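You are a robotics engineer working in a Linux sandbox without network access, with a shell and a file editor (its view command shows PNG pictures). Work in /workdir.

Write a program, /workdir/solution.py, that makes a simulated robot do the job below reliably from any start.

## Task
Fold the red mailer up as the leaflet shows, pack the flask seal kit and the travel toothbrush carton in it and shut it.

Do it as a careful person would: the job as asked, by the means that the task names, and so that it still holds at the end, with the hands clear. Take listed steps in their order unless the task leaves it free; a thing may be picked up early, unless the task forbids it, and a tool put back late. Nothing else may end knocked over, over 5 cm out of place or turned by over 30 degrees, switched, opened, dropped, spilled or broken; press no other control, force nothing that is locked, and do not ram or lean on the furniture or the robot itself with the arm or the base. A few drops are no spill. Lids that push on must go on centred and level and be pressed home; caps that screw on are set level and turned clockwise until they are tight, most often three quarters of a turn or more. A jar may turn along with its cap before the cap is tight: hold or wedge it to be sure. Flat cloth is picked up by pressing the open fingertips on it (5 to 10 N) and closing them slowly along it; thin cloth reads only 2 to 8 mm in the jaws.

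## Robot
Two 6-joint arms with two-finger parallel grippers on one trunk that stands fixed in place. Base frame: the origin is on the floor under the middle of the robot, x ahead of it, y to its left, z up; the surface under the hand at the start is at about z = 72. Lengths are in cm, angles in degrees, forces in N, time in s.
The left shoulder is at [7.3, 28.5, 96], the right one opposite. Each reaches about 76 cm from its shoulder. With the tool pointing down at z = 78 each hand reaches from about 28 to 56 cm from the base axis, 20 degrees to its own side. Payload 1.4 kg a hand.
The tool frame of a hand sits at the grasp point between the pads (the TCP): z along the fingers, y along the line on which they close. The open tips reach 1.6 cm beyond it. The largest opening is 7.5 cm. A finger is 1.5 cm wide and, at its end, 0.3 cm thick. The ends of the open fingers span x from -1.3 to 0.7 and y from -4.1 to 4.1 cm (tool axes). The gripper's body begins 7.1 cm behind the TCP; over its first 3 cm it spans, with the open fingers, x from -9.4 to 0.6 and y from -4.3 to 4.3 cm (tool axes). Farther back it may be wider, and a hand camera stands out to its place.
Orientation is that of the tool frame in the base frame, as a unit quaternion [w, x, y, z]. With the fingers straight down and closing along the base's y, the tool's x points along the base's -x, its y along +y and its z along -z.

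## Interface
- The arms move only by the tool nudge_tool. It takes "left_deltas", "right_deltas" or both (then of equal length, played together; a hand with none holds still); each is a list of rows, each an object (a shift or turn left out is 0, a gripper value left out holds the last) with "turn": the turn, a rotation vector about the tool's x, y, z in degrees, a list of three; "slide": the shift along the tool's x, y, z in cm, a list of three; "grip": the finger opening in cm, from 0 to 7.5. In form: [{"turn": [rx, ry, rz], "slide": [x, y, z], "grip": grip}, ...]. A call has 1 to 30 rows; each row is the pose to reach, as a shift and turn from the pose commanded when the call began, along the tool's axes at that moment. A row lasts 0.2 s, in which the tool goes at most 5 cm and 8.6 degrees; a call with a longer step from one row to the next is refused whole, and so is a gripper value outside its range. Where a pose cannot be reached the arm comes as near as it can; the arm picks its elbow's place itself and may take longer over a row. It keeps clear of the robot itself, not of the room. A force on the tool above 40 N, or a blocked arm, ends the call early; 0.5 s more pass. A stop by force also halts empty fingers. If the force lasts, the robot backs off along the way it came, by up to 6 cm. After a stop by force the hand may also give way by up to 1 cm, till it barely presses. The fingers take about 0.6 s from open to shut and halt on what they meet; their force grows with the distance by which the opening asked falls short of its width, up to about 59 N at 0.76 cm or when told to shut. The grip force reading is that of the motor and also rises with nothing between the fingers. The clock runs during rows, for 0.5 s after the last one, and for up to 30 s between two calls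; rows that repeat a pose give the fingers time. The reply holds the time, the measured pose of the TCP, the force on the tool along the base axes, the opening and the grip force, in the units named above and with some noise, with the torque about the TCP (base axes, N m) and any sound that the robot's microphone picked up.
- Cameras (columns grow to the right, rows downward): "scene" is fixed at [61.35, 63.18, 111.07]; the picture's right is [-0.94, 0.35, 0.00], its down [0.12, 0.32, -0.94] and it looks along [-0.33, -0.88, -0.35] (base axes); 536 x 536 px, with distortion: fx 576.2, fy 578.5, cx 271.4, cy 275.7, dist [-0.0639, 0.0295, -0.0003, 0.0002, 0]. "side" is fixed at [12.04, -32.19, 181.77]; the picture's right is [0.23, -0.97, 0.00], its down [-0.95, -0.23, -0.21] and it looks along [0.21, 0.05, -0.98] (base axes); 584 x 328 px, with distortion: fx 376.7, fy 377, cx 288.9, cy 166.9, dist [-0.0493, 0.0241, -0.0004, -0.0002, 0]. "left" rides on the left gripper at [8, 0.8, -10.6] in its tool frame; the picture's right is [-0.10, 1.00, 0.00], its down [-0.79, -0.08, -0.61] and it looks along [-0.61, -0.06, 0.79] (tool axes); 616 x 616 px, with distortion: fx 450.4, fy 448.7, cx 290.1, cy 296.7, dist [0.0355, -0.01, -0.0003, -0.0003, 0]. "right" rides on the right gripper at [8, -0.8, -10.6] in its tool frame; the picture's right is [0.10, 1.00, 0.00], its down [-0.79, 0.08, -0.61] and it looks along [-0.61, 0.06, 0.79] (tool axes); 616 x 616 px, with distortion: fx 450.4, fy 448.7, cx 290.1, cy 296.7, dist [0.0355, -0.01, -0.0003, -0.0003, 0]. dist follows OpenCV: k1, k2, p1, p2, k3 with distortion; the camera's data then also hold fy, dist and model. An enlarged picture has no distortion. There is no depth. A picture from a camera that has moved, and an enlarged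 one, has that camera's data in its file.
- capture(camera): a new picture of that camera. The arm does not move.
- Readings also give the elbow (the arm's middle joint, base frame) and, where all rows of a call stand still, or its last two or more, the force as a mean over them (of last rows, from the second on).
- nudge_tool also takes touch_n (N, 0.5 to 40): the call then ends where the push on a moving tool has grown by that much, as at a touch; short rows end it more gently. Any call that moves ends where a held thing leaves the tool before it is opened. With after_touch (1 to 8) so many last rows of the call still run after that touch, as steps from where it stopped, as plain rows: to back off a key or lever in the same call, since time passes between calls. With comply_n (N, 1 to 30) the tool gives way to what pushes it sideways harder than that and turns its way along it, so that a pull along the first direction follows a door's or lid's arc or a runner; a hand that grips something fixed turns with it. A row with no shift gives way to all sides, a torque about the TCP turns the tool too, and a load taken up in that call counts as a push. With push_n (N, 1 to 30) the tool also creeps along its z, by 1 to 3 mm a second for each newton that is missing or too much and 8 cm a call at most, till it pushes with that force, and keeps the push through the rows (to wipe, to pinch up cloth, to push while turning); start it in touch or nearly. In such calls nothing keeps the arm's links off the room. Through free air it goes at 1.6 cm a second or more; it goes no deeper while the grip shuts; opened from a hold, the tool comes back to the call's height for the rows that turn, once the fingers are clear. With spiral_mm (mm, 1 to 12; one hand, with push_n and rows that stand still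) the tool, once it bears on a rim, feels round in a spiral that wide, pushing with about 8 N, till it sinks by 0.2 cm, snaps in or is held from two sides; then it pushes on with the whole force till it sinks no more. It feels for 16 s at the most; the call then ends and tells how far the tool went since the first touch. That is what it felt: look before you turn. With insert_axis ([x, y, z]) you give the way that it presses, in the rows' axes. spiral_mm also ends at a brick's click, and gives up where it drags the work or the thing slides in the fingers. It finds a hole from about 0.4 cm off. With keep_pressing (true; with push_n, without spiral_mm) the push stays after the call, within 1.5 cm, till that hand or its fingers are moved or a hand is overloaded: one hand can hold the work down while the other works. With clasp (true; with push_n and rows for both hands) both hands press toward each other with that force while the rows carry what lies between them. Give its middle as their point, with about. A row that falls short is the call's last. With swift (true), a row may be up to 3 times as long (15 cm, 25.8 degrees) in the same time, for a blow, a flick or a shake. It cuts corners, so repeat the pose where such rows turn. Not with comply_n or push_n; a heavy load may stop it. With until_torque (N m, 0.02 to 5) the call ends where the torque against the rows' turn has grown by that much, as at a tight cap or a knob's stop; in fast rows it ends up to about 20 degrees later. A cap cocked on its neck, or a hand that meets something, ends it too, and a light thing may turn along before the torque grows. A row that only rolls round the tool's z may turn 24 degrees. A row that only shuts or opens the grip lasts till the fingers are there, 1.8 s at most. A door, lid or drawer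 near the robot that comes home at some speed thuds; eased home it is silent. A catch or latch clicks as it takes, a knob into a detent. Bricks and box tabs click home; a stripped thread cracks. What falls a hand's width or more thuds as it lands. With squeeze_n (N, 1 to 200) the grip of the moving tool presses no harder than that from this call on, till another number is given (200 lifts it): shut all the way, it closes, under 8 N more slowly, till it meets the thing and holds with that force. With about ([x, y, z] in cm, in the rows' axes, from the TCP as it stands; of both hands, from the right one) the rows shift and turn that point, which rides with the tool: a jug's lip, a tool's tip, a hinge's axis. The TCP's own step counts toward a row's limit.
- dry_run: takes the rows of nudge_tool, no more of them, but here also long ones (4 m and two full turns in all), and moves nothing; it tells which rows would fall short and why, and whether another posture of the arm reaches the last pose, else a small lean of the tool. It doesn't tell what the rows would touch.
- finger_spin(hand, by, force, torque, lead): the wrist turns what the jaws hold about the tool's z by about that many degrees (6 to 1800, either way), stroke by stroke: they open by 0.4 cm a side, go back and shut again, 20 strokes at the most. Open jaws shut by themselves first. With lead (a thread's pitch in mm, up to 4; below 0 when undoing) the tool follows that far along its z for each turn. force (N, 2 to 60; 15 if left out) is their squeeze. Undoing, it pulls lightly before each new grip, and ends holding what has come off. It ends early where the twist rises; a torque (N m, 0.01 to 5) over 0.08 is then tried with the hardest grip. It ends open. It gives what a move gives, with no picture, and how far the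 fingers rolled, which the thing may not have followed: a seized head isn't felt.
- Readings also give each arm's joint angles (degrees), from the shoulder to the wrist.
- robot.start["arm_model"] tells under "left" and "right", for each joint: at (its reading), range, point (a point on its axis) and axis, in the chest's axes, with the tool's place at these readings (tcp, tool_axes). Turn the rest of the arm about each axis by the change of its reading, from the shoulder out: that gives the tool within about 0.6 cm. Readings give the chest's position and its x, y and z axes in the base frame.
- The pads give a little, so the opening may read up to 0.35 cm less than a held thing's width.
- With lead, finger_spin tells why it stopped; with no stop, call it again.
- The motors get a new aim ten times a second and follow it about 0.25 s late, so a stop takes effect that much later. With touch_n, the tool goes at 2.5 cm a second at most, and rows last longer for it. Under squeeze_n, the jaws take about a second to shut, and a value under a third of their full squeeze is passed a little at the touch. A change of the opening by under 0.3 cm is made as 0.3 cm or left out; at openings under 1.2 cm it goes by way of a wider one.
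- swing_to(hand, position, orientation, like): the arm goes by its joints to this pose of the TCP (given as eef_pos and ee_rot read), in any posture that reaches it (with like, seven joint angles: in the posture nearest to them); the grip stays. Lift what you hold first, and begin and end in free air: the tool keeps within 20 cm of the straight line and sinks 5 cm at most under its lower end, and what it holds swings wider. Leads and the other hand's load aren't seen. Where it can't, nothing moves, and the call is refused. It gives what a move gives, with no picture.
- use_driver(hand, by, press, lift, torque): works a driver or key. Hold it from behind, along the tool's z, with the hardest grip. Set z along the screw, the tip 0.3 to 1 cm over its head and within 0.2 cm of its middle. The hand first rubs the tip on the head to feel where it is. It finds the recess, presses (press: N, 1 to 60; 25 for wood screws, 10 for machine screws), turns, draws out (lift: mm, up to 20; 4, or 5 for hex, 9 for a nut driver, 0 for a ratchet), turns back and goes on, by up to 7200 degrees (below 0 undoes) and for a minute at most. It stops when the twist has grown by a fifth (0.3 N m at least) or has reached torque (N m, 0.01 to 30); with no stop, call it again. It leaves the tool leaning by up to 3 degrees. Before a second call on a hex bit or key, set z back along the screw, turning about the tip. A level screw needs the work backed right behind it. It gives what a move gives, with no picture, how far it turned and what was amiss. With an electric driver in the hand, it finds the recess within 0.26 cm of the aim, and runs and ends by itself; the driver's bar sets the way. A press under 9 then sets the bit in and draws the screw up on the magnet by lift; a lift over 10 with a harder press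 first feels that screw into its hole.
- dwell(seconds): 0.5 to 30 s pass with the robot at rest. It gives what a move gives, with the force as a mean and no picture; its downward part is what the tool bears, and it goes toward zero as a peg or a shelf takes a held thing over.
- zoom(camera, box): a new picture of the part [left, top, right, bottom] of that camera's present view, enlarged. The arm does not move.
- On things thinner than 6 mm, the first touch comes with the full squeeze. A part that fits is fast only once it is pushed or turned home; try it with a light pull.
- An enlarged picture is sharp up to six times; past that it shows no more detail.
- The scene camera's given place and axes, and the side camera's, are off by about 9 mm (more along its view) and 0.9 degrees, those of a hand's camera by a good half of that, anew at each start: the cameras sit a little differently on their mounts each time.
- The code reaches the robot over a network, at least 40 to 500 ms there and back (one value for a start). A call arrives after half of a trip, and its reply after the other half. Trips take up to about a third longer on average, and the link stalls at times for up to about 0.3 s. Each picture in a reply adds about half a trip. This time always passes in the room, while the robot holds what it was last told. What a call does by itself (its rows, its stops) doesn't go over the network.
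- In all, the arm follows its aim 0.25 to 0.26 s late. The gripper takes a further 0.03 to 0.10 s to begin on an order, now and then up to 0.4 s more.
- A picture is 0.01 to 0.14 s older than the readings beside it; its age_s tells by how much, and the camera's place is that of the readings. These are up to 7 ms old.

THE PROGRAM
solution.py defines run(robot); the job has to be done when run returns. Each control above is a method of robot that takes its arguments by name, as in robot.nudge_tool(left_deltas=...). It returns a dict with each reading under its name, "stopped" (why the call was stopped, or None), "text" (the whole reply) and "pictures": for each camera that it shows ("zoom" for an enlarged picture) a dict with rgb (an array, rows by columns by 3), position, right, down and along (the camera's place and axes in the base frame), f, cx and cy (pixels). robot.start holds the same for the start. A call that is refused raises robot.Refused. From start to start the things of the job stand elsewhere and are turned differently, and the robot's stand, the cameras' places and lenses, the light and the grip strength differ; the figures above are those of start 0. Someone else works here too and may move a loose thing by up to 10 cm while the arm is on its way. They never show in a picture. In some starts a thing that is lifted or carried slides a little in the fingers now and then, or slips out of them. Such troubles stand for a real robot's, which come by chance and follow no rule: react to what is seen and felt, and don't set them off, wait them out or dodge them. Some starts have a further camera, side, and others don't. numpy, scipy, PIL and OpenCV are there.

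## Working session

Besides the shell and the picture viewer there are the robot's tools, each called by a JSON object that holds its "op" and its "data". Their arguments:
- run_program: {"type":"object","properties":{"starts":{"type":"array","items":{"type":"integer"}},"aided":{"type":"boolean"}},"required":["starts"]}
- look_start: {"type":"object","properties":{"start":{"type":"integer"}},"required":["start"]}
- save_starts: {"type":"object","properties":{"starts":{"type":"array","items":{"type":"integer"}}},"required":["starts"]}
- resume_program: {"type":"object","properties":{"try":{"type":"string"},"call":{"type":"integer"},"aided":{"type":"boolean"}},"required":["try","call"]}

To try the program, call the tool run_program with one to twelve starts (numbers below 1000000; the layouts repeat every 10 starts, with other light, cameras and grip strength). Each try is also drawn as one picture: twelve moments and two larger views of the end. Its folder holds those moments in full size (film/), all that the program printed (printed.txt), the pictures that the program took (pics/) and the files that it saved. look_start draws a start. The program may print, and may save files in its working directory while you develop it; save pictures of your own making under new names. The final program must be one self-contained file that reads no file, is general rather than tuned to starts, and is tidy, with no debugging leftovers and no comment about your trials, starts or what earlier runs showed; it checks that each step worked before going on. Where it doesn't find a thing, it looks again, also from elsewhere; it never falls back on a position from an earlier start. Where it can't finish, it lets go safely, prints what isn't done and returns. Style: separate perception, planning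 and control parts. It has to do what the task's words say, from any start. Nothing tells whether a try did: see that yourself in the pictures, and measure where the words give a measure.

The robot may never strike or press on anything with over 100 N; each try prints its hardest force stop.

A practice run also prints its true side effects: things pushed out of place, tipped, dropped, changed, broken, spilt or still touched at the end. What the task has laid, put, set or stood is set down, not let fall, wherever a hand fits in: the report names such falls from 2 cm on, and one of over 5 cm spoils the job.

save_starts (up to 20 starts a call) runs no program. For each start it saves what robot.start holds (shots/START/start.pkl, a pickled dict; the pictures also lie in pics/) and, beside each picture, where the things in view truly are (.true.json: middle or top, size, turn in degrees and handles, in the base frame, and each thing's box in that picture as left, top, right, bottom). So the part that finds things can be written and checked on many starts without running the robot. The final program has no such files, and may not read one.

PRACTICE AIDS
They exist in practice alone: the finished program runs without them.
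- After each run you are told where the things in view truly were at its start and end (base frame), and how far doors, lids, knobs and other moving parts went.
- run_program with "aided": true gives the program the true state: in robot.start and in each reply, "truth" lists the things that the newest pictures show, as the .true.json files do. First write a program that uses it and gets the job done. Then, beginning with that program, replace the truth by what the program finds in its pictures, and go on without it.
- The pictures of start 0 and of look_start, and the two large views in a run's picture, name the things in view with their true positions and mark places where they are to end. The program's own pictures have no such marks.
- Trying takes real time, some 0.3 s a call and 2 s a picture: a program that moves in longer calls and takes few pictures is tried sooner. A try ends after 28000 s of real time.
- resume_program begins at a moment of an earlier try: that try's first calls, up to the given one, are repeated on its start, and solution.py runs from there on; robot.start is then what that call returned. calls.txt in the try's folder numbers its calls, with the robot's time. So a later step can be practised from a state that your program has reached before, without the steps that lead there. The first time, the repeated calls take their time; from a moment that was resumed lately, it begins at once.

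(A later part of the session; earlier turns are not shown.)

```bash
cd /workdir && ls && wc -l src/*.py && awk 'length>120' src/*.py | wc -l && cat dev/mk
```

```text
__pycache__
dev
mont.py
pics
runs
shots
solution.py
src
start0
summ.py
   119 src/a_geom.py
   211 src/b_robot.py
   105 src/c_box.py
   430 src/d_see.py
   114 src/e_plan.py
   186 src/f_rig.py
   299 src/g_moves.py
   124 src/h_look.py
   141 src/i_skills.py
   497 src/j_job.py
  2226 total
5
#!/bin/bash
# dev/mk "RESUME=None; LAST=9; VERBOSE=()"
cd /workdir; (cat src/[a-j]_*.py dev/z_dev.py; echo "RESUME=None; LAST=9; VERBOSE=(); SPY=None; ACTIONS=999"; echo "$1") > solution.py; python3 -m py_compile solution.py
```

```bash
cd /workdir && cat src/j_*.py
```

```text
# ===========================================================================
# The job
# ===========================================================================

Station = namedtuple('Station', 'place slack')
SIDEWAYS = Station((43, 9, 178), (2.0, 3.0, 5.0))
FACING = Station((41, 0, -90), (1.2, 2.5, 4.0))
SLANTED = Station((40.5, -1, -62), (1.5, 2.5, 5.0))

# How far the hand leans outward behind a wall that is bent by 45, 110 and 150 degrees.
FRONT_LEANS, BACK_LEANS = (50, 45, 45), (58, 43, 28)

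# Postures of the hand (lean outward, lean backward, bearing of the camera) by how far a panel is bent.
EAR_POSTURES = {
    'back': {-5: (36, -6, -180), 20: (40, 0, -168), 45: (46, 0, -156), 70: (46, -6, -153), 140: (46, -30, -153)},
    'front': {-15: (26, -22, -125), 20: (34, -30, -125), 45: (48, -24, -125), 70: (55, -16, -125), 140: (55, 5, -125)}}
SIDE_POSTURES = {45: (50, -10, -90), 90: (35, -16, -90), 135: (15, -20, -90), 175: (0, -20, -90)}
WING_POSTURES = {0: (60, 0, -125), 30: (60, 3, -118), 60: (60, -10, -120), 120: (60, -30, -120), 150: (52, -48, -132)}

# By the lid's angle as it is leant forward: how far the flap gives under the nearer finger, and the jaws' opening.
RIDE = {-12: (0, 1.9), 0: (9, 2.0), 12: (15, 2.2), 24: (16, 2.6), 35: (12, 3.0), 44: (6, 3.0)}

# The pinch that tucks the flap in: the angles of the lid and the flap, and the push downward and toward the back.
TUCK = ((44, 88, 3, 1.5), (44, 105, 3, 2.5), (44, 120, 3, 2.5), (56, 118, 4.5, 1.5), (66, 115, 4.5, 1))


class Job:
    """The steps of the leaflet; each is looked over, and done again if need be."""

    def __init__(self, robot):
        self.room = Room()
        self.rig = Rig(robot, self.room)
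        self.eyes = Lookout(self.rig)

    @property
    def box(self):
        return self.room.mailer

    def expect(self, **angles):
        self.room.mailer = self.box.bent(**angles)

    def until(self, done, action, tries=3, **doubts):
        """Do something, then look, until it is done; `doubts` name the creases that it may leave anywhere."""
        reason = 'it would not stay'
        for attempt in range(tries):
            if done():
                return
            try:
                action(attempt)
            except Trouble as trouble:
                reason = str(trouble)
                back_off(self.rig)
            self.eyes.mailer(**doubts)
        if not done():
            raise Trouble(reason)

    def steps(self):
        return [('finding the things', self.eyes.survey), ('making room', self.make_room),
                ('raising the front and back walls', self.raise_walls), ('folding the ears in', self.fold_ears),
                ('rolling the side walls over', self.roll_sides), ('packing', self.pack),
                ('bending the wings and the tuck flap', self.bend_lid), ('shutting the lid', self.shut)]

    # --- carrying the two articles ---

    def _carry(self, article, goals, height):
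        """Take an article to one of its goals, coming down on it from that height."""
        rig, room = self.rig, self.room
        item = room.items[article]
        arm, grasp, goal = plan_carry(room.without(article), rig.arms, item, goals)
        rig.park(rig.other(arm))
        lead = hover(rig, arm, item, grasp)
        if not self.eyes.still_there(arm, article):
            rig.move(arm, shifted(arm.aim, 3 * UP))
            raise Trouble('the %s has been moved' % article.name)
        held = pick_up(rig, arm, item, grasp, lead)
        del room.items[article]
        try:
            kept = set_down(rig, arm, goal @ held, height)
        except Trouble:
            set_down(rig, arm, item.pose @ held, 0.7)
            raise
        if not kept:
            raise Trouble('the %s has slipped out of the fingers' % article.name)
        return Item(goal, item.size)

    def _put_aside(self, article, _):
        places = parking_places(self.room.without(article), self.room.items[article])
        self.room.items[article] = self._carry(article, places, 0.7)

    def make_room(self):
        for article in (KIT, CARTON):
            self.until(lambda: is_aside(self.eyes.item(article), self.box), partial(self._put_aside, article), 5)

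    # --- moving the mailer ---

    def _at(self, station):
        x, y, yaw = station.place
        return (np.abs([self.box.x - x, self.box.y - y, wrap(self.box.yaw - yaw)]) < station.slack).all()

    def _drag(self, _):
        rig = self.rig
        way, strokes = plan_drag(self.room, rig.arms, SIDEWAYS.place)

        def outside(arm, box, T, out, up):
            return clear_of(strokes[arm][0], box, T, out, up)

        for arm in rig.arms:
            rig.park(arm)
        for arm, (_, poses) in strokes.items():
            arm.point = TIP
            rig.go(arm, outside(arm, way[0], poses[0], 1.5, 3), 0.0)
        rig.play({arm: [outside(arm, way[0], poses[0], 1.5, 0.5),
                        Step(outside(arm, way[0], poses[0], 1.5, 0), None, -1.5 * UP)]
                  for arm, (_, poses) in strokes.items()}, hold=1, speed=6)
        paths = {}
        for arm, (_, poses) in strokes.items():
            points = apply(poses, TIP)
            ahead = unit(np.gradient(points, axis=0) * (1, 1, 0) + 1e-6)
            ahead[0] = 0
            across = unit(apply(strokes[rig.other(arm)][1], TIP) - points)
            paths[arm] = [Step(T, None, push) for T, push in zip(poses, 2 * across + 1.5 * ahead - UP)]
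        rig.play(paths, speed=6, hold=2)
        self.room.mailer = way[-1]
        rig.play({arm: [shifted(arm.aim, (apply(arm.aim, TIP) - apply(arm.pose, TIP)) * (1, 1, 0))]
                  for arm in strokes}, speed=4, hold=2)
        rig.play({arm: [Step(outside(arm, way[-1], arm.pose, 1.1, 0), None, (0, 0, 0)),
                        outside(arm, way[-1], arm.pose, 1.6, 4)] for arm in strokes})

    def _turn(self, station, _):
        rig = self.rig
        arm, grasp, poses = plan_turn(self.room, rig.arms, station.place)
        rig.park(rig.other(arm))
        grip_card(rig, arm, poses[0] @ grasp, 14)
        held = inv(poses[0]) @ arm.aim
        rig.move(arm, *shifted(poses @ held, 0.4 * UP), speed=8, turn=24)
        rig.settle(arm, poses[-1] @ held, 0.2, 1)
        self.room.mailer = self.box.at(*poses[-1][:2, 3], bearing(*poses[-1][:2, 0]))
        release_card(rig, arm)

    def bring_to(self, station):
        self.until(lambda: self._at(station), partial(self._turn, station), 4)

    # --- leaflet 2: front and back walls ---

    def _loosen(self, attempt):
        """Give both creases enough of a set for a fingertip to get under the front wall and under the lid."""
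        rig, worker, holder = self.rig, self.rig.left, self.rig.right
        flank = Flank(self.box, 1)
        front = Crease(flank, (2.7, -5.15), (0, -1), 0)
        rig.park(worker)
        hold_down(rig, holder, flank, (10, 30, 0), (0, 8.5, CARD))
        if self.box.angles['back'] < 7:
            pry(rig, worker, Crease(flank, (0, 5.15), (0, -1), 0), 15.8, 44 + 6 * attempt)
        self.expect(base=10, back=10)
        scoop(rig, worker, front, 6.3, 0.2)
        let_go(rig, holder)
        hold_down(rig, holder, flank, (10, 35, 0), (2.7, 1.0, CARD))
        self.expect(front=25)
        sweep(rig, worker, front, 5.2, FRONT_LEANS, 15, 58)
        spring_back(rig, worker, front, 5.2, FRONT_LEANS, 58)
        let_go(rig, holder)

    def _raise_back(self, attempt):
        rig, worker, holder = self.rig, self.rig.right, self.rig.left
        rig.park(worker)
        hold_down(rig, holder, Flank(self.box, 1), (0, -55, 0), (0, -2, CARD), 7 * sind(self.box.angles['base']))
        self.expect(base=0)
        crease, worker.point = Crease(Flank(self.eyes.mailer(worker, back=4), 1), (0, 5.15), (0, 1), 0), TIP
        rig.go(worker, crease.rest(55, 26, 2), 0.0)
        lead = rig.settle(worker, crease.rest(55, 23, 0.5), 0.2, 1)
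        rig.move(worker, *[shifted(crease.rest(55, r, w), lead) for r, w in ((21.5, 0.4), (19, 0.7))], speed=5, hold=1)
        way = ((15, 19), (30, 18.5), (43, 18), (55, 17), (63, 15), (68, 13), (72, 9), (72, 6.3))
        rig.move(worker, *[Step(crease.behind(55, a, r), None, 25 / r * crease.radial(a + 90)) for a, r in way], speed=8)
        self.expect(back=86, back_earL=-14, back_earR=-14)
        crease_wall(rig, worker, crease, 5.6, BACK_LEANS, 72)
        let_go(rig, holder, 5)

    def _raise_front(self, attempt):
        rig, worker, holder = self.rig, self.rig.left, self.rig.right
        rig.park(worker)
        hold_down(rig, holder, Flank(self.box, 1), (24, 6, 92), (10.7, 2.8, CARD))
        crease = Crease(Flank(self.eyes.mailer(worker), 1), (8.0, -5.15), (0, -1), -8, -4)
        scoop(rig, worker, crease, 6.3, 0.4)
        self.expect(front=86, front_earL=-14, front_earR=-14)
        crease_wall(rig, worker, crease, 5.2, FRONT_LEANS, 15)
        let_go(rig, holder, 1)

    def raise_walls(self):
        def bent(name):
            return self.box.angles[name]

        self.until(lambda: self._at(SIDEWAYS), self._drag, 5)
        self.until(lambda: bent('back') > 4 and bent('front') > 12, self._loosen, base=8, back=8, front=12)
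        self.until(lambda: bent('back') > 70, self._raise_back, base=2, back=10, back_earL=6, back_earR=6)
        self.until(lambda: bent('front') > 70, self._raise_front, front=10, front_earL=6, front_earR=6)

    # --- leaflet 3: ears ---

    def _fold_ear(self, side, wall, attempt):
        rig, worker, holder = self.rig, self.rig.on_side(side), self.rig.on_side(-side)
        rig.park(worker)
        hold_down(rig, holder, Flank(self.box, -side), (25, -25, -90), (3, 0.2 if wall == 'back' else -1.7, CARD))
        box = self.eyes.mailer(worker)
        flank = Flank(box, side)
        ear = wall + '_ear' + flank.letter
        start = min(box.angles[ear] - 5 * attempt, 60)

        def at(angle, force, off):
            leaning = np.interp(angle, (95, 140), (86, 66)) if force else box.angles[wall]
            leaning = np.interp(angle - start, (0, 15), (box.angles[wall], leaning))
            return pushing(box.bent(**{ear: angle, wall: leaning}), ear, (12.7 * side, 9.3 if wall == 'back' else -9.3),
                           flank.axes(*between(angle, EAR_POSTURES[wall])), force, off)

        fold_in(rig, worker, flank, at, start, 146 if wall == 'back' else 137, 2.4)
        self.expect(**{ear: 83, wall: 65})
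        let_go(rig, holder, 6)

    def fold_ears(self):
        for side, letter in ((1, 'R'), (-1, 'L')):
            for wall in ('back', 'front'):
                ear = wall + '_ear' + letter
                self.bring_to(FACING)
                self.until(lambda: self.box.angles[ear] > 65, partial(self._fold_ear, side, wall), **{ear: 12, wall: 10})

    # --- leaflet 4 and 5: side walls ---

    def _hold_front(self, holder):
        """Grip the front wall; returns a function for the holder's step that leans the wall and presses it down."""
        box = self.box
        grasp = wall_grasp(self.room, -4.6 * holder.side, -35 * holder.side, 90 + 90 * holder.side)
        grip_card(self.rig, holder, box.pose @ grasp, 30)
        held = inv(box.frames()['front']) @ holder.aim
        return lambda lean, force: Step(box.bent(front=lean).frames()['front'] @ held, None, -force * UP)

    def _right_back_wall(self, arm):
        """Push the back wall upright by a wing of the lid: its ear would be in the way of the side wall's top."""
        box, flank = self.box, Flank(self.box, -arm.side)

        def at(angle, force=0.0, off=0.0):
            return pushing(box.bent(back=angle), 'wing' + flank.letter, (11.5 * flank.side, 16.8),
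                           flank.axes(60, -15, -160), force, off)

        start, arm.point = box.angles['back'] - 2, TIP
        self.rig.go(arm, shifted(at(start, 0, 1.2).pose, flank.vector(4, 0, 1)), 0.0)
        self.rig.move(arm, at(start, 0, 1.2), *[at(a, 1) for a in np.linspace(start, 94, 4)], speed=7, hold=2)
        self.rig.move(arm, at(79), shifted(at(79).pose, flank.vector(5, 0, 1)))
        self.expect(back=87)

    def _rolling(self, side, angle, force=1.0, off=0.0):
        """The fingertip's step behind the inner wall when a straight side panel has been rolled by that angle."""
        flank, curl = Flank(self.box, side), max(angle - 90, 0)
        outer, top, inner = flank.side_wall
        box = self.box.bent(**{outer: min(angle, 90), top: 0.6 * curl, inner: 0.4 * curl})
        R, opening = flank.axes(*between(angle, SIDE_POSTURES)), np.interp(angle, (125, 170), (0, 7.4))
        step = pushing(box, inner, (20.2 * side, -2.2), R, np.interp(angle, (80, 100), (1.5, 3.3)), off, opening,
                       pad_point(R, opening, flank.vector(-1, 0, 0)))
        drag = np.interp(angle, (90, 130), (0, 1.5)) * side * box.frames()[inner][:3, 0]
        return step._replace(push=force * (step.push + drag))

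    def _raising(self, side, angle, force=1.0, off=0.0):
        """The step of the open jaws round a curled side panel whose outer wall has been raised by that angle."""
        flank = Flank(self.box, side)
        lean, opening = between(angle, {25: (52, 7.4), 55: (45, 7.4), 90: (24, 5.8)})
        R, outer = flank.axes(lean, -18, -90), flank.side_wall[0]
        return pushing(self.box.bent(**{outer: angle}), outer, (14.6 * side, -2.2), R, 3 * force, off, opening,
                       pad_point(R, opening, flank.vector(1, 0, 0)))

    def _lift_side(self, side, holding):
        """Tip the mailer so that a fingertip gets under the side panel, and bend that until it stays off the table."""
        rig, worker, holder = self.rig, self.rig.on_side(side), self.rig.on_side(-side)
        flank, worker.point = Flank(self.box, side), TIP
        crease = Crease(flank, (9.84, -2.2), (1, 0), -90, -10)
        rig.go(worker, crease.rest(50, 15.5, 2), 0.0)
        lead = rig.settle(worker, crease.rest(50, 14.8, 0.5), 0.2, 1)
        tipped = shifted(turn_about(flank.point(-23, 0, 0), flank.vector(0, -side, 0), 3), 0.6 * UP)
        rig.move(holder, holding(84, 0), tipped @ holding(82, 0).pose, speed=5, hold=2)
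        rig.move(worker, *[shifted(crease.rest(50, r, 0.3), lead) for r in (13.5, 10.6)], speed=5, hold=1)
        rig.move(holder, holding(84, 3), holding(87, 12), speed=5, hold=2)
        rig.move(worker, *[self._rolling(side, a) for a in (15, 28, 41, 54)], speed=7, hold=2)
        rig.wait(4)
        rig.move(worker, *[self._rolling(side, a, 0) for a in (37, 26, 17)], speed=7)
        rig.move(worker, shifted(worker.aim, flank.vector(5, 0, 0.5)))
        self.expect(**{flank.side_wall[0]: 23})

    def _roll_over(self, side):
        """Roll the side wall over the ears, then pinch it and stroke it down, which draws the tab into its slot."""
        rig, worker, flank = self.rig, self.rig.on_side(side), Flank(self.box, side)
        outer, top, inner = flank.side_wall
        start, curled = self.box.angles[outer], self.box.angles[top] + self.box.angles[inner] > 50
        lead, end = (self._raising, 90) if curled else (self._rolling, 175)

        def over(u, height, opening, force):
            return Step(flank.tip((0, -20, -90), (u, -2.2, height)), opening, -force * UP)

        first, worker.point, clicks = lead(side, start, 0, 0.8), TIP, rig.clicks
        rig.go(worker, shifted(first.pose, flank.vector(4, 0, 2)), first.grip)
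        rig.move(worker, first, *[lead(side, a) for a in np.linspace(start, end, 26)], speed=6, hold=2)
        rig.move(worker, over(8.2, 4.8, 5.2, 3) if curled else over(9.65, 5, 7.4, 3), speed=5, hold=1)
        rig.wait(15)
        rig.move(worker, over(9.0, 3.5, 4.6, 3) if curled else over(9.65, 3.5, 6, 3), over(9.65, 2, 3.6, 3),
                 speed=5, hold=1)
        if worker.miss() > 1.3:
            raise Trouble('the inner wall has slipped from under the finger')
        self.expect(**{outer: 90, top: 75, inner: 103, 'front_ear' + flank.letter: 89, 'back_ear' + flank.letter: 89})
        for _ in range(3):
            rig.move(worker, over(9.5, 3.2, 1.5, 0), hold=1)
            rig.pinch(worker, 20)
            if not 2.5 * CARD < worker.opening < 5 * CARD:
                raise Trouble('the fingers have not closed round the side wall')
            rig.move(worker, over(9.5, 2.8, None, 18), over(9.5, 2.2, None, 26), hold=1, speed=3)
            rig.release(worker, worker.opening + 0.7)
            if rig.clicks > clicks:
                break
        rig.move(worker, over(9.5, 2.5, 3.0, 0), hold=2)
        rig.move(worker, over(9.5, 8.5, None, 0))

    def _press_home(self, side, along, force):
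        rig, worker = self.rig, self.rig.on_side(side)
        T, worker.point = Flank(self.box, side).tip((5, -8, 0), (9.3, along, 6.7)), TIP
        rig.go(worker, shifted(T, 2 * UP), 0.0)
        lead = rig.settle(worker, shifted(T, 0.7 * UP), 0.15, 2)
        rig.move(worker, Step(shifted(T, lead), None, -force * UP), hold=2)
        let_go(rig, worker, 2)

    def _is_rolled(self, side):
        return self.box.angles[Flank(self.box, side).side_wall[0]] > 80

    def _roll_side(self, side, attempt):
        rig, worker, holder = self.rig, self.rig.on_side(side), self.rig.on_side(-side)
        (outer, top, inner), clicks = Flank(self.box, side).side_wall, rig.clicks
        rig.park(worker)
        holding = self._hold_front(holder)
        rig.move(holder, holding(self.box.angles['front'], 6), holding(87, 12), speed=5, hold=2)
        self.expect(front=87)
        if self.box.angles[outer] < 14:
            self._lift_side(side, holding)
            if self.eyes.mailer(worker, **{outer: 8}).angles[outer] < 14:
                raise Trouble('the side panel has not come off the table')
        if not self._is_rolled(side):
            if not self._is_rolled(-side):
                self._right_back_wall(worker)
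            self._roll_over(side)
            self.eyes.mailer(worker, **{outer: 4, top: 4, inner: 8})
            if not self._is_rolled(side):
                raise Trouble('the side wall has sprung open')
        if rig.clicks == clicks and not self._is_rolled(-side):
            self._right_back_wall(worker)
        self._press_home(side, (-0.5, 0.5, -1.5)[attempt % 3], 14 if rig.clicks > clicks else 21)
        self.expect(front=88, back=88, **{top: 92, inner: 87})
        release_card(rig, holder)

    def roll_sides(self):
        for side, letter in ((-1, 'L'), (1, 'R')):
            self.bring_to(FACING)
            clicks = self.rig.clicks
            self.until(lambda: self.rig.clicks > clicks and self._is_rolled(side), partial(self._roll_side, side), 4,
                       **{'outer' + letter: 4, 'inner' + letter: 8, 'front': 4, 'back': 4})

    # --- packing ---

    def _put_in(self, article, yaws, _):
        item, floor = self.eyes.item(article), CARD + sum(self.room.packed.values())
        self._carry(article, [self.box.pose @ pose(rot(UP, yaw), (0, v, floor + item.size[2] / 2))
                              for v in (0.1, -0.4) for yaw in yaws], 7.3 - floor)

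    def pack(self):
        for article, yaws in ((KIT, (90, -90)), (CARTON, (0, 180))):
            self.bring_to(FACING)
            self.until(lambda: article not in self.room.items and self.eyes.shows_inside(article),
                       partial(self._put_in, article, yaws), 6)
            self.room.packed[article] = article.size[2]

    # --- leaflet 6: wings and tuck flap ---

    def _fold_wing(self, side, attempt):
        rig, worker, holder = self.rig, self.rig.on_side(side), self.rig.on_side(-side)
        rig.park(worker)
        rig.move(holder, self._hold_front(holder)(self.box.angles['front'], 12), hold=1)
        box, flank = self.box, Flank(self.box, side)
        wing = 'wing' + flank.letter

        def at(angle, force, off):
            return pushing(box.bent(**{wing: angle, 'lid': box.angles['lid'] + 5 * cosd(angle) * (force > 0)}), wing,
                           (12.5 * side, 16.8), flank.axes(*between(angle, WING_POSTURES)), force, off)

        fold_in(rig, worker, flank, at, max(box.angles[wing] - 10, 0), 148 + 6 * attempt, 3.4)
        self.expect(**{wing: 88})
        release_card(rig, holder)

    def _bend_flap(self, _):
        """Take the flap by its faces and turn it over; the lid is pushed back meanwhile, to spare the wrist."""
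        rig, worker, holder = self.rig, self.rig.left, self.rig.right
        rig.park(worker)
        rig.move(holder, self._hold_front(holder)(self.box.angles['front'], 15), hold=1)
        box = self.box
        grip_card(rig, worker, box.pose @ face_grasp(box, 'flap', (-3, 23.6), -40, 180), 40)
        held = inv(box.frames()['flap']) @ worker.aim

        def at(flap, lid, force):
            frames = box.bent(flap=flap, lid=lid).frames()
            return Step(frames['flap'] @ held, None, -force * frames['lid'][:3, 2])

        rig.move(worker, *[at(box.angles['flap'] + s * (118 - box.angles['flap']), -37 * s, 4.5 * s)
                           for s in np.linspace(0, 1, 5)[1:]], speed=5, hold=3)
        rig.wait(10)
        rig.move(worker, at(100, -29, 2), at(75, -18, 0), at(66, -13, 0), speed=5, hold=2)
        self.expect(flap=65, lid=-14)
        release_card(rig, worker)
        release_card(rig, holder)

    def bend_lid(self):
        for side, wing in ((1, 'wingR'), (-1, 'wingL')):
            self.bring_to(FACING)
            self.until(lambda: self.box.angles[wing] > 80, partial(self._fold_wing, side), lid=3, **{wing: 10})
        self.bring_to(FACING)
        self.until(lambda: self.box.angles['flap'] > 48, self._bend_flap, lid=8, flap=12)

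    # --- leaflet 7: lid ---

    def _over_lid(self, pitch):
        """The left hand's axes for work on the lid, with the wrist leant toward the mailer's front by that angle."""
        flank = Flank(self.box, -1)
        return rot(flank.vector(-1, 0, 0), pitch) @ flank.axes(27, 0, 0)

    def _riding(self, lid, flap, opening, force, shove=0.0):
        """The step in which the fingertips bear on the lid and on its flap, either side of their crease."""
        R = self._over_lid(max(lid + flap / 2 - 90, -15))
        return Step(astride(self.box.bent(flap=flap, lid=lid), R, opening, 1.2), opening,
                    self.box.pose[:3, :3] @ (0, shove, -force))

    def _pressing(self, lid, pitch=3, opening=6.8, force=4.0, off=0.0):
        """The step in which the farther finger presses on the lid."""
        R = self._over_lid(pitch)
        T = against(self.box.bent(lid=lid), 'lid', (1.2, 17), R, opening, pad_point(R, opening, self.box.pose[:3, 1]))
        return Step(shifted(T, off * UP), opening, -force * UP)

    def _lean_lid(self, worker):
        """Ride the lid forward on its crease with the flap, until the wings have entered."""
        rig, lid, flap = self.rig, self.box.angles['lid'], self.box.angles['flap']
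        first = self._riding(lid, flap, between(lid, RIDE)[1], 0)
        rig.go(worker, shifted(first.pose, 3 * UP), first.grip)
        rig.settle(worker, shifted(first.pose, 0.6 * UP), 0.15, 1)
        way = [(angle, flap + give, opening, 3) for angle, (give, opening) in RIDE.items() if angle > lid + 5]
        self.expect(lid=max(lid, 44))
        return rig.track(worker, [self._riding(*point) for point in way], limit=1.2, speed=5)

    def _tuck_in(self, worker, lead):
        """Pinch the flap against the lid, and lower the two until the flap's edge is inside."""
        rig, lid, flap = self.rig, self.box.angles['lid'], self.box.angles['flap']
        way = [(lid, flap, 5.2, 3), (lid, flap + 2, min(7.4, 8.7 * cosd(flap / 2 + 1)), 3)]
        way += [(a, b, 8.7 * cosd(b / 2), *push) for a, b, *push in TUCK]
        lead = rig.track(worker, [self._riding(*point) for point in way], lead, 1.2, speed=5)
        self.expect(lid=70, flap=107)
        rig.track(worker, [self._pressing(69, 22, 5.0), self._pressing(72, 12, 5.6)], 0.7 * lead, 1.2, speed=4)

    def _close(self, attempt):
        rig, worker, holder = self.rig, self.rig.left, self.rig.right
        rig.park(holder)
        worker.point = TIP
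        if self.box.angles['lid'] < 60:
            lead = self._lean_lid(worker)
            hold_down(rig, holder, Flank(self.box, 1), (25, -6, -100), (9.55, 1.2, 6.5))
            if holder.miss() > 1.5:
                raise Trouble('the fingers have slipped off the side wall')
            self._tuck_in(worker, lead)
            let_go(rig, holder, 6)
        else:
            rig.go(worker, self._pressing(self.box.angles['lid'], off=2).pose, 6.8)
        rig.move(worker, self._pressing(max(78, self.box.angles['lid'])), self._pressing(90, force=6),
                 self._pressing(90, force=12 + 4 * attempt), speed=4, hold=2)
        rig.wait(5)
        rig.move(worker, self._pressing(90, force=0), self._pressing(90, force=0, off=11))
        self.expect(lid=50, flap=58)
        rig.park(holder)
        rig.park(worker)
        self.expect(lid=91, flap=88, wingL=89, wingR=89)

    def shut(self):
        self.bring_to(SLANTED)
        self.until(lambda: self.box.angles['lid'] > 85, self._close, 4, lid=15, flap=6)
        for arm in self.rig.arms:
            self.rig.park(arm)


def run(robot):
    job = Job(robot)
    steps = job.steps()
    for i, (_, step) in enumerate(steps):
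        try:
            step()
        except Exception as trouble:
            back_off(job.rig)
            print('Stopped: %s. Not done: %s.' % (trouble, ', '.join(name for name, _ in steps[i:])))
            return
    print('The mailer is folded, packed and shut.')
```

```bash
cd /workdir && awk 'length>120 {print FILENAME": "FNR": "length}' src/*.py; cat dev/z_dev.py; (timeout 500 python3 dev/mock3.py 0 1 2 2>&1 | tail -20)
```

```text
src/c_box.py: 15: 123
src/d_see.py: 316: 122
src/d_see.py: 421: 121
src/j_job.py: 175: 121
src/j_job.py: 225: 121


# ---- development harness: logs truth beside the estimates, and saves what each look had
import pickle, time, traceback, sys
def log(*a):
    s = ' '.join(str(np.round(x, 2).tolist()) if isinstance(x, (np.ndarray, float, tuple)) else str(x) for x in a)
    for name in ['verbose.txt'] + ['log.txt'] * (DEV.get('verbose') or not s.startswith('      ')):
        with open(name, 'a') as f: f.write(s + '\n')
NAMES = {'front wall':'front','back wall':'back','lid':'lid','tuck flap':'flap'}
for _s,_l in (('left','L'),('right','R')):
    for _a,_b in (('front ear','front_ear'),('back ear','back_ear'),('outer wall','outer'),('wall top','top'),('inner wall','inner'),('lid wing','wing')): NAMES[_s+' '+_a]=_b+_l
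def short(n): return n.replace('front_ear','fe').replace('back_ear','be').replace('outer','o').replace('inner','i').replace('top','t').replace('wing','w')
def where(): return ' '.join('%s:%d' % (f.name, f.lineno) for f in traceback.extract_tb(sys.exc_info()[2])[-4:])
def caller(): return next((f.name for f in traceback.extract_stack()[::-1] if f.name.startswith('_') and f.name not in ('_track_mailer', '_send', '_anchor', '_run_code', '_run_module_as_main', '_mailer_view')), '')
DEV = dict(verbose=False, n=0, base=0, truth={}, fresh={}, looks=[], gauge=np.eye(4), t=0)
Rig0, Lookout0 = Rig, Lookout
class DevRig(Rig):
    def call(s, control, **kw):
        DEV['n'] += 1
        r = Rig0.call(s, control, **kw); DEV['t'] = r.get('t', DEV['t'])
        if control in ('capture', 'zoom'):
            fresh = {t['name']: t for t in r.get('truth') or []}; DEV['truth'].update(fresh); DEV['last'] = fresh
        for l in r['text'].split('\n'):
            if l and not l.startswith(('t:','left_','right_','chest','taken','head pan')) and 'joints allow' not in l and 'times; it has' not in l and 'stops so far' not in l and not l.startswith('stopped in'): log('>>', DEV['n'], caller(), l[:200])
        if r.get('stopped'): log('stopped', r['stopped'][:200])
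        return r
    def picture(s, camera):
        p = Rig0.picture(s, camera); p.truth = DEV['last']
        p.record = dict(camera=camera, n=DEV['n'], truth=p.truth, arms=[(a.name, a.errors.values, a.pose, a.opening) for a in s.arms])
        return p
    def play(s, paths, *args, **kw):
        Rig0.play(s, paths, *args, **kw)
        g = arms_gap(*[a.balls(a.aim, a.opening) for a in s.arms])
        if g < 0.9: log('   !! arms gap', float(g), caller())
        if s.room.mailer is not None and 'go' not in [f.name for f in traceback.extract_stack()[-4:]]:
            B = s.room.mailer.pose
            for a in paths: log('     ', DEV['n'], a.name[0], 'at', np.round(apply(inv(B) @ a.pose, a.point), 1), 'aim', np.round(apply(inv(B) @ a.aim, a.point), 1), 'F', np.round(a.force @ B[:3, :3]).astype(int), 'o', a.opening)
            if SPY and DEV.get('verbose') and 'settle' not in [f.name for f in traceback.extract_stack()[-4:]]:
                seen = {}
                for c in SPY.split(): s.call('capture', camera=c); seen.update(DEV['last'])
                P, ang, tilt = true_state(seen); old = DEV.setdefault('spied', {})
                new = {k: a for k, a in ang.items() if abs(a - old.get(k, 0)) > 1.6}; old.update(new); D = inv(B) @ P if P is not None else np.eye(4)
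                log('          true', '(%.1f %.1f %.0f)' % (D[0, 3], D[1, 3], bearing(D[0, 0], D[1, 0])), 'tilt%d' % tilt if tilt else '', ' '.join('%s=%.0f' % (short(k), a) for k, a in sorted(new.items())), packed_state(seen))
def packed_state(seen):
    t = seen.get('red mailer'); s = ''
    for a in (KIT, CARTON):
        i = seen.get(a.name)
        if i and t:
            c = apply(inv(on_table(*t['centre'][:2], t['yaw'])), i['centre'])
            if abs(c[0]) < 12 and abs(c[1]) < 8: s += ' %s(%.1f %.1f %.1f %d%s)' % (a.hue[0], *c, wrap(2 * (i['yaw'] - t['yaw'])) / 2, ' tilt%d' % i['tilt'] if i.get('tilt') else '')
    return s
def true_state(seen):
    ang = {NAMES.get(n[11:], n): t['now'] for n, t in seen.items() if 'now' in t and n.startswith('red mailer')}
    t = seen.get('red mailer')
    return (None if t is None else DEV['gauge'] @ on_table(*t['centre'][:2], t['yaw'])), ang, (t or {}).get('tilt')
_pick_up = pick_up
def pick_up(rig, arm, item, grasp, lead):
    held = _pick_up(rig, arm, item, grasp, lead); DEV['held'] = (item, held); in_hand_log(rig, arm, 'lifted'); return held
def in_hand_log(rig, arm, tag):
    item, held = DEV['held']; p = rig.picture(arm.name); t = p.truth.get((KIT if item.size[0] < 9 else CARTON).name)
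    DEV.setdefault('hands', []).append(dict(p.record, item=tuple(item), held=held, gauge=DEV['gauge'])); pickle.dump(DEV['hands'], open('hands.pkl', 'wb'))
    if t: log('   in hand', tag, DEV['n'], np.round(apply(inv(arm.pose @ inv(held)), apply(DEV['gauge'], t['centre'])), 1), 'tilt', t.get('tilt'), 'o', arm.opening)
    else: log('   in hand', tag, 'unseen', arm.opening)
_settle = Rig0.settle
def settle(s, arm, *a):
    r = _settle(s, arm, *a)
    if arm.load is not NO_LOAD: in_hand_log(s, arm, 'over')
    return r
DevRig.settle = settle
class DevLookout(Lookout):
    def survey(s):
        Lookout0.survey(s)
        t = DEV['truth'].get('red mailer'); b = s.room.mailer
        if t: DEV['gauge'] = b.pose @ inv(on_table(*t['centre'][:2], t['yaw'])); log('blank', DEV['cal'], b.x, b.y, b.yaw, 'true', t['centre'], t['yaw'])
        pass
    def item(s, article):
        it = Lookout0.item(s, article); t = DEV['truth'].get(article.name)
        if t: log('#%d' % DEV['n'], article.hue, it.pose[:2, 3], 'err', it.pose[:2, 3] - apply(DEV['gauge'], t['centre'])[:2], '%.0f' % (wrap(2 * (bearing(*it.pose[:2, 0]) - t['yaw'] - bearing(*DEV['gauge'][:2, 0]))) / 2), it.size)
        return it
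    def still_there(s, arm, article):
        r = Lookout0.still_there(s, arm, article)
        if not r: log('   NOT still there', DEV['n'])
        return r
    def shows_inside(s, article):
        r = Lookout0.shows_inside(s, article); log('   inside', article.hue, r, DEV['n'], packed_state(DEV['last'])); return r
Rig, Lookout = DevRig, DevLookout
_track_mailer = track_mailer
def track_mailer(e, pictures, doubts):
    box, v = _track_mailer(e, pictures, doubts)
    seen = {}
    for p in pictures: seen.update(p.truth)
    P, ang, tilt = true_state(seen); txt = ''
    if P is not None:
        D = inv(P) @ box.pose; txt = 'err(%.1f %.1f %.0f)%s' % (D[0, 3], D[1, 3], bearing(D[0, 0], D[1, 0]), ' tilt%d' % tilt if tilt else '')
    show = [k for k in PANELS if k in ang and (k in doubts or abs(box.angles[k] - ang[k]) > 3.5)]
    log('#%d' % DEV['n'], caller(), 'box %.1f %.1f %.0f' % (box.x, box.y, box.yaw), txt, '' if v.sound else 'BAD', ' '.join('%s=%.0f/%.0f' % (short(k), box.angles[k], ang[k]) for k in show if k in doubts or k[:3] not in ('top', 'inn') or abs(box.angles[k] - ang[k]) > 11), packed_state(seen))
    DEV['looks'].append(dict(pictures=[p.record for p in pictures], expected=(e.x, e.y, e.yaw, e.angles), doubts=doubts, gauge=DEV['gauge'], got=(box.x, box.y, box.yaw, box.angles), caller=caller()))
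    pickle.dump(DEV['looks'], open('looks.pkl', 'wb'))
    return box, v
_calibrate = calibrate
def calibrate(arms, sightings, box):
    r = _calibrate(arms, sightings, box); DEV.setdefault('cal', []).append((len(sightings), round(float(r[2].max()), 1))); return r
class DevJob(Job):
    def until(s, done, action, tries=3, **doubts):
        def logged(attempt):
            name = getattr(action, 'func', action).__name__; s.save()
            log('==', name, [getattr(a, 'hue', getattr(a, 'place', a)) for a in getattr(action, 'args', ())], attempt, 'call', DEV['n'], 't', DEV['t'])
            DEV['verbose'] = bool(name in VERBOSE)
            DEV['actions'] = DEV.get('actions', 0) + 1
            if DEV['actions'] > ACTIONS: raise StopIteration
            try: action(attempt)
            except Trouble as e: log('TROUBLE', e, where()); raise
            finally: DEV['verbose'] = False
        Job.until(s, done, logged, tries, **doubts)
    def save(s):
        b = s.box
        DEV.setdefault('states', {})[DEV['n']] = dict(box=(b.x, b.y, b.yaw, b.angles), items={k.hue: tuple(v) for k, v in s.room.items.items()}, table_x=s.room.table_x, packed=list(s.room.packed.values()), errors=[a.errors.values for a in s.rig.arms], gauge=DEV['gauge'])
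        pickle.dump(DEV['states'], open('states.pkl', 'wb'))
def run(robot):
    first = 0
    if RESUME:
        def time_of(folder, call):
            return next(float(l.split()[1]) for l in open('/workdir/runs/%s/calls.txt' % folder) if l.split()[0] == str(call))
        folder, call, first = RESUME if isinstance(RESUME, tuple) else min(RESUME, key=lambda r: abs(time_of(*r[:2]) - robot.start['t']))
        log('resumed', folder, call, robot.start['t'])
        import glob
        st = pickle.load(open(glob.glob('/workdir/runs/%s/**/start.pkl' % folder, recursive=True)[0], 'rb'))
        states = pickle.load(open(glob.glob('/workdir/runs/%s/**/states.pkl' % folder, recursive=True)[0], 'rb'))
        S = states[min(k for k in states if k >= call)]
        now = robot.start; robot.start = st
    job = DevJob(robot)
    pickle.dump({k: v for k, v in robot.start.items()}, open('start.pkl', 'wb'))
    if RESUME:
        DEV['n'] = call; DEV['gauge'] = S['gauge']; job.room.mailer = Mailer(*S['box']); job.room.table_x = S['table_x']; job.room.packed = {a: 1.8 for a, _ in zip((KIT, CARTON), S['packed'])}
        job.room.items = {a: Item(*S['items'][a.hue]) for a in (KIT, CARTON) if a.hue in S['items']}
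        for a, v in zip(job.rig.arms, S['errors']): a.errors = Errors(a.kin, v); a.read(now); a.forget_aim()
    for name, step in job.steps()[first:LAST]:
        try: step()
        except StopIteration: break
        except Exception as e:
            log('FAILED', name, e, where()); back_off(job.rig); return
    job.save(); log('DONE call', DEV['n'], 't', DEV['t'])
0 36s; 1 TROUBLE _close a pose is out of the left arm's reach ['f', '_close', '_lean_lid']
1 TROUBLE _close a pose is out of the left arm's reach ['f', '_close', '_lean_lid']
1 TROUBLE _close a pose is out of the left arm's reach ['f', '_close', '_lean_lid']
1 TROUBLE _close a pose is out of the left arm's reach ['f', '_close', '_lean_lid']
1 FAILED shutting the lid a pose is out of the left arm's reach ['<module>', 'shut', 'until']
1 32s; 2 36s; 
margin _bend_flap:2.2 until/go:3.4 _turn/go:3.6
table _carry:-0.7 _lift_side:0.4
zone _fold_ear/go:-1.5 _fold_ear:-1.5
arms _press_home:0.6 _press_home/go:1.2
```

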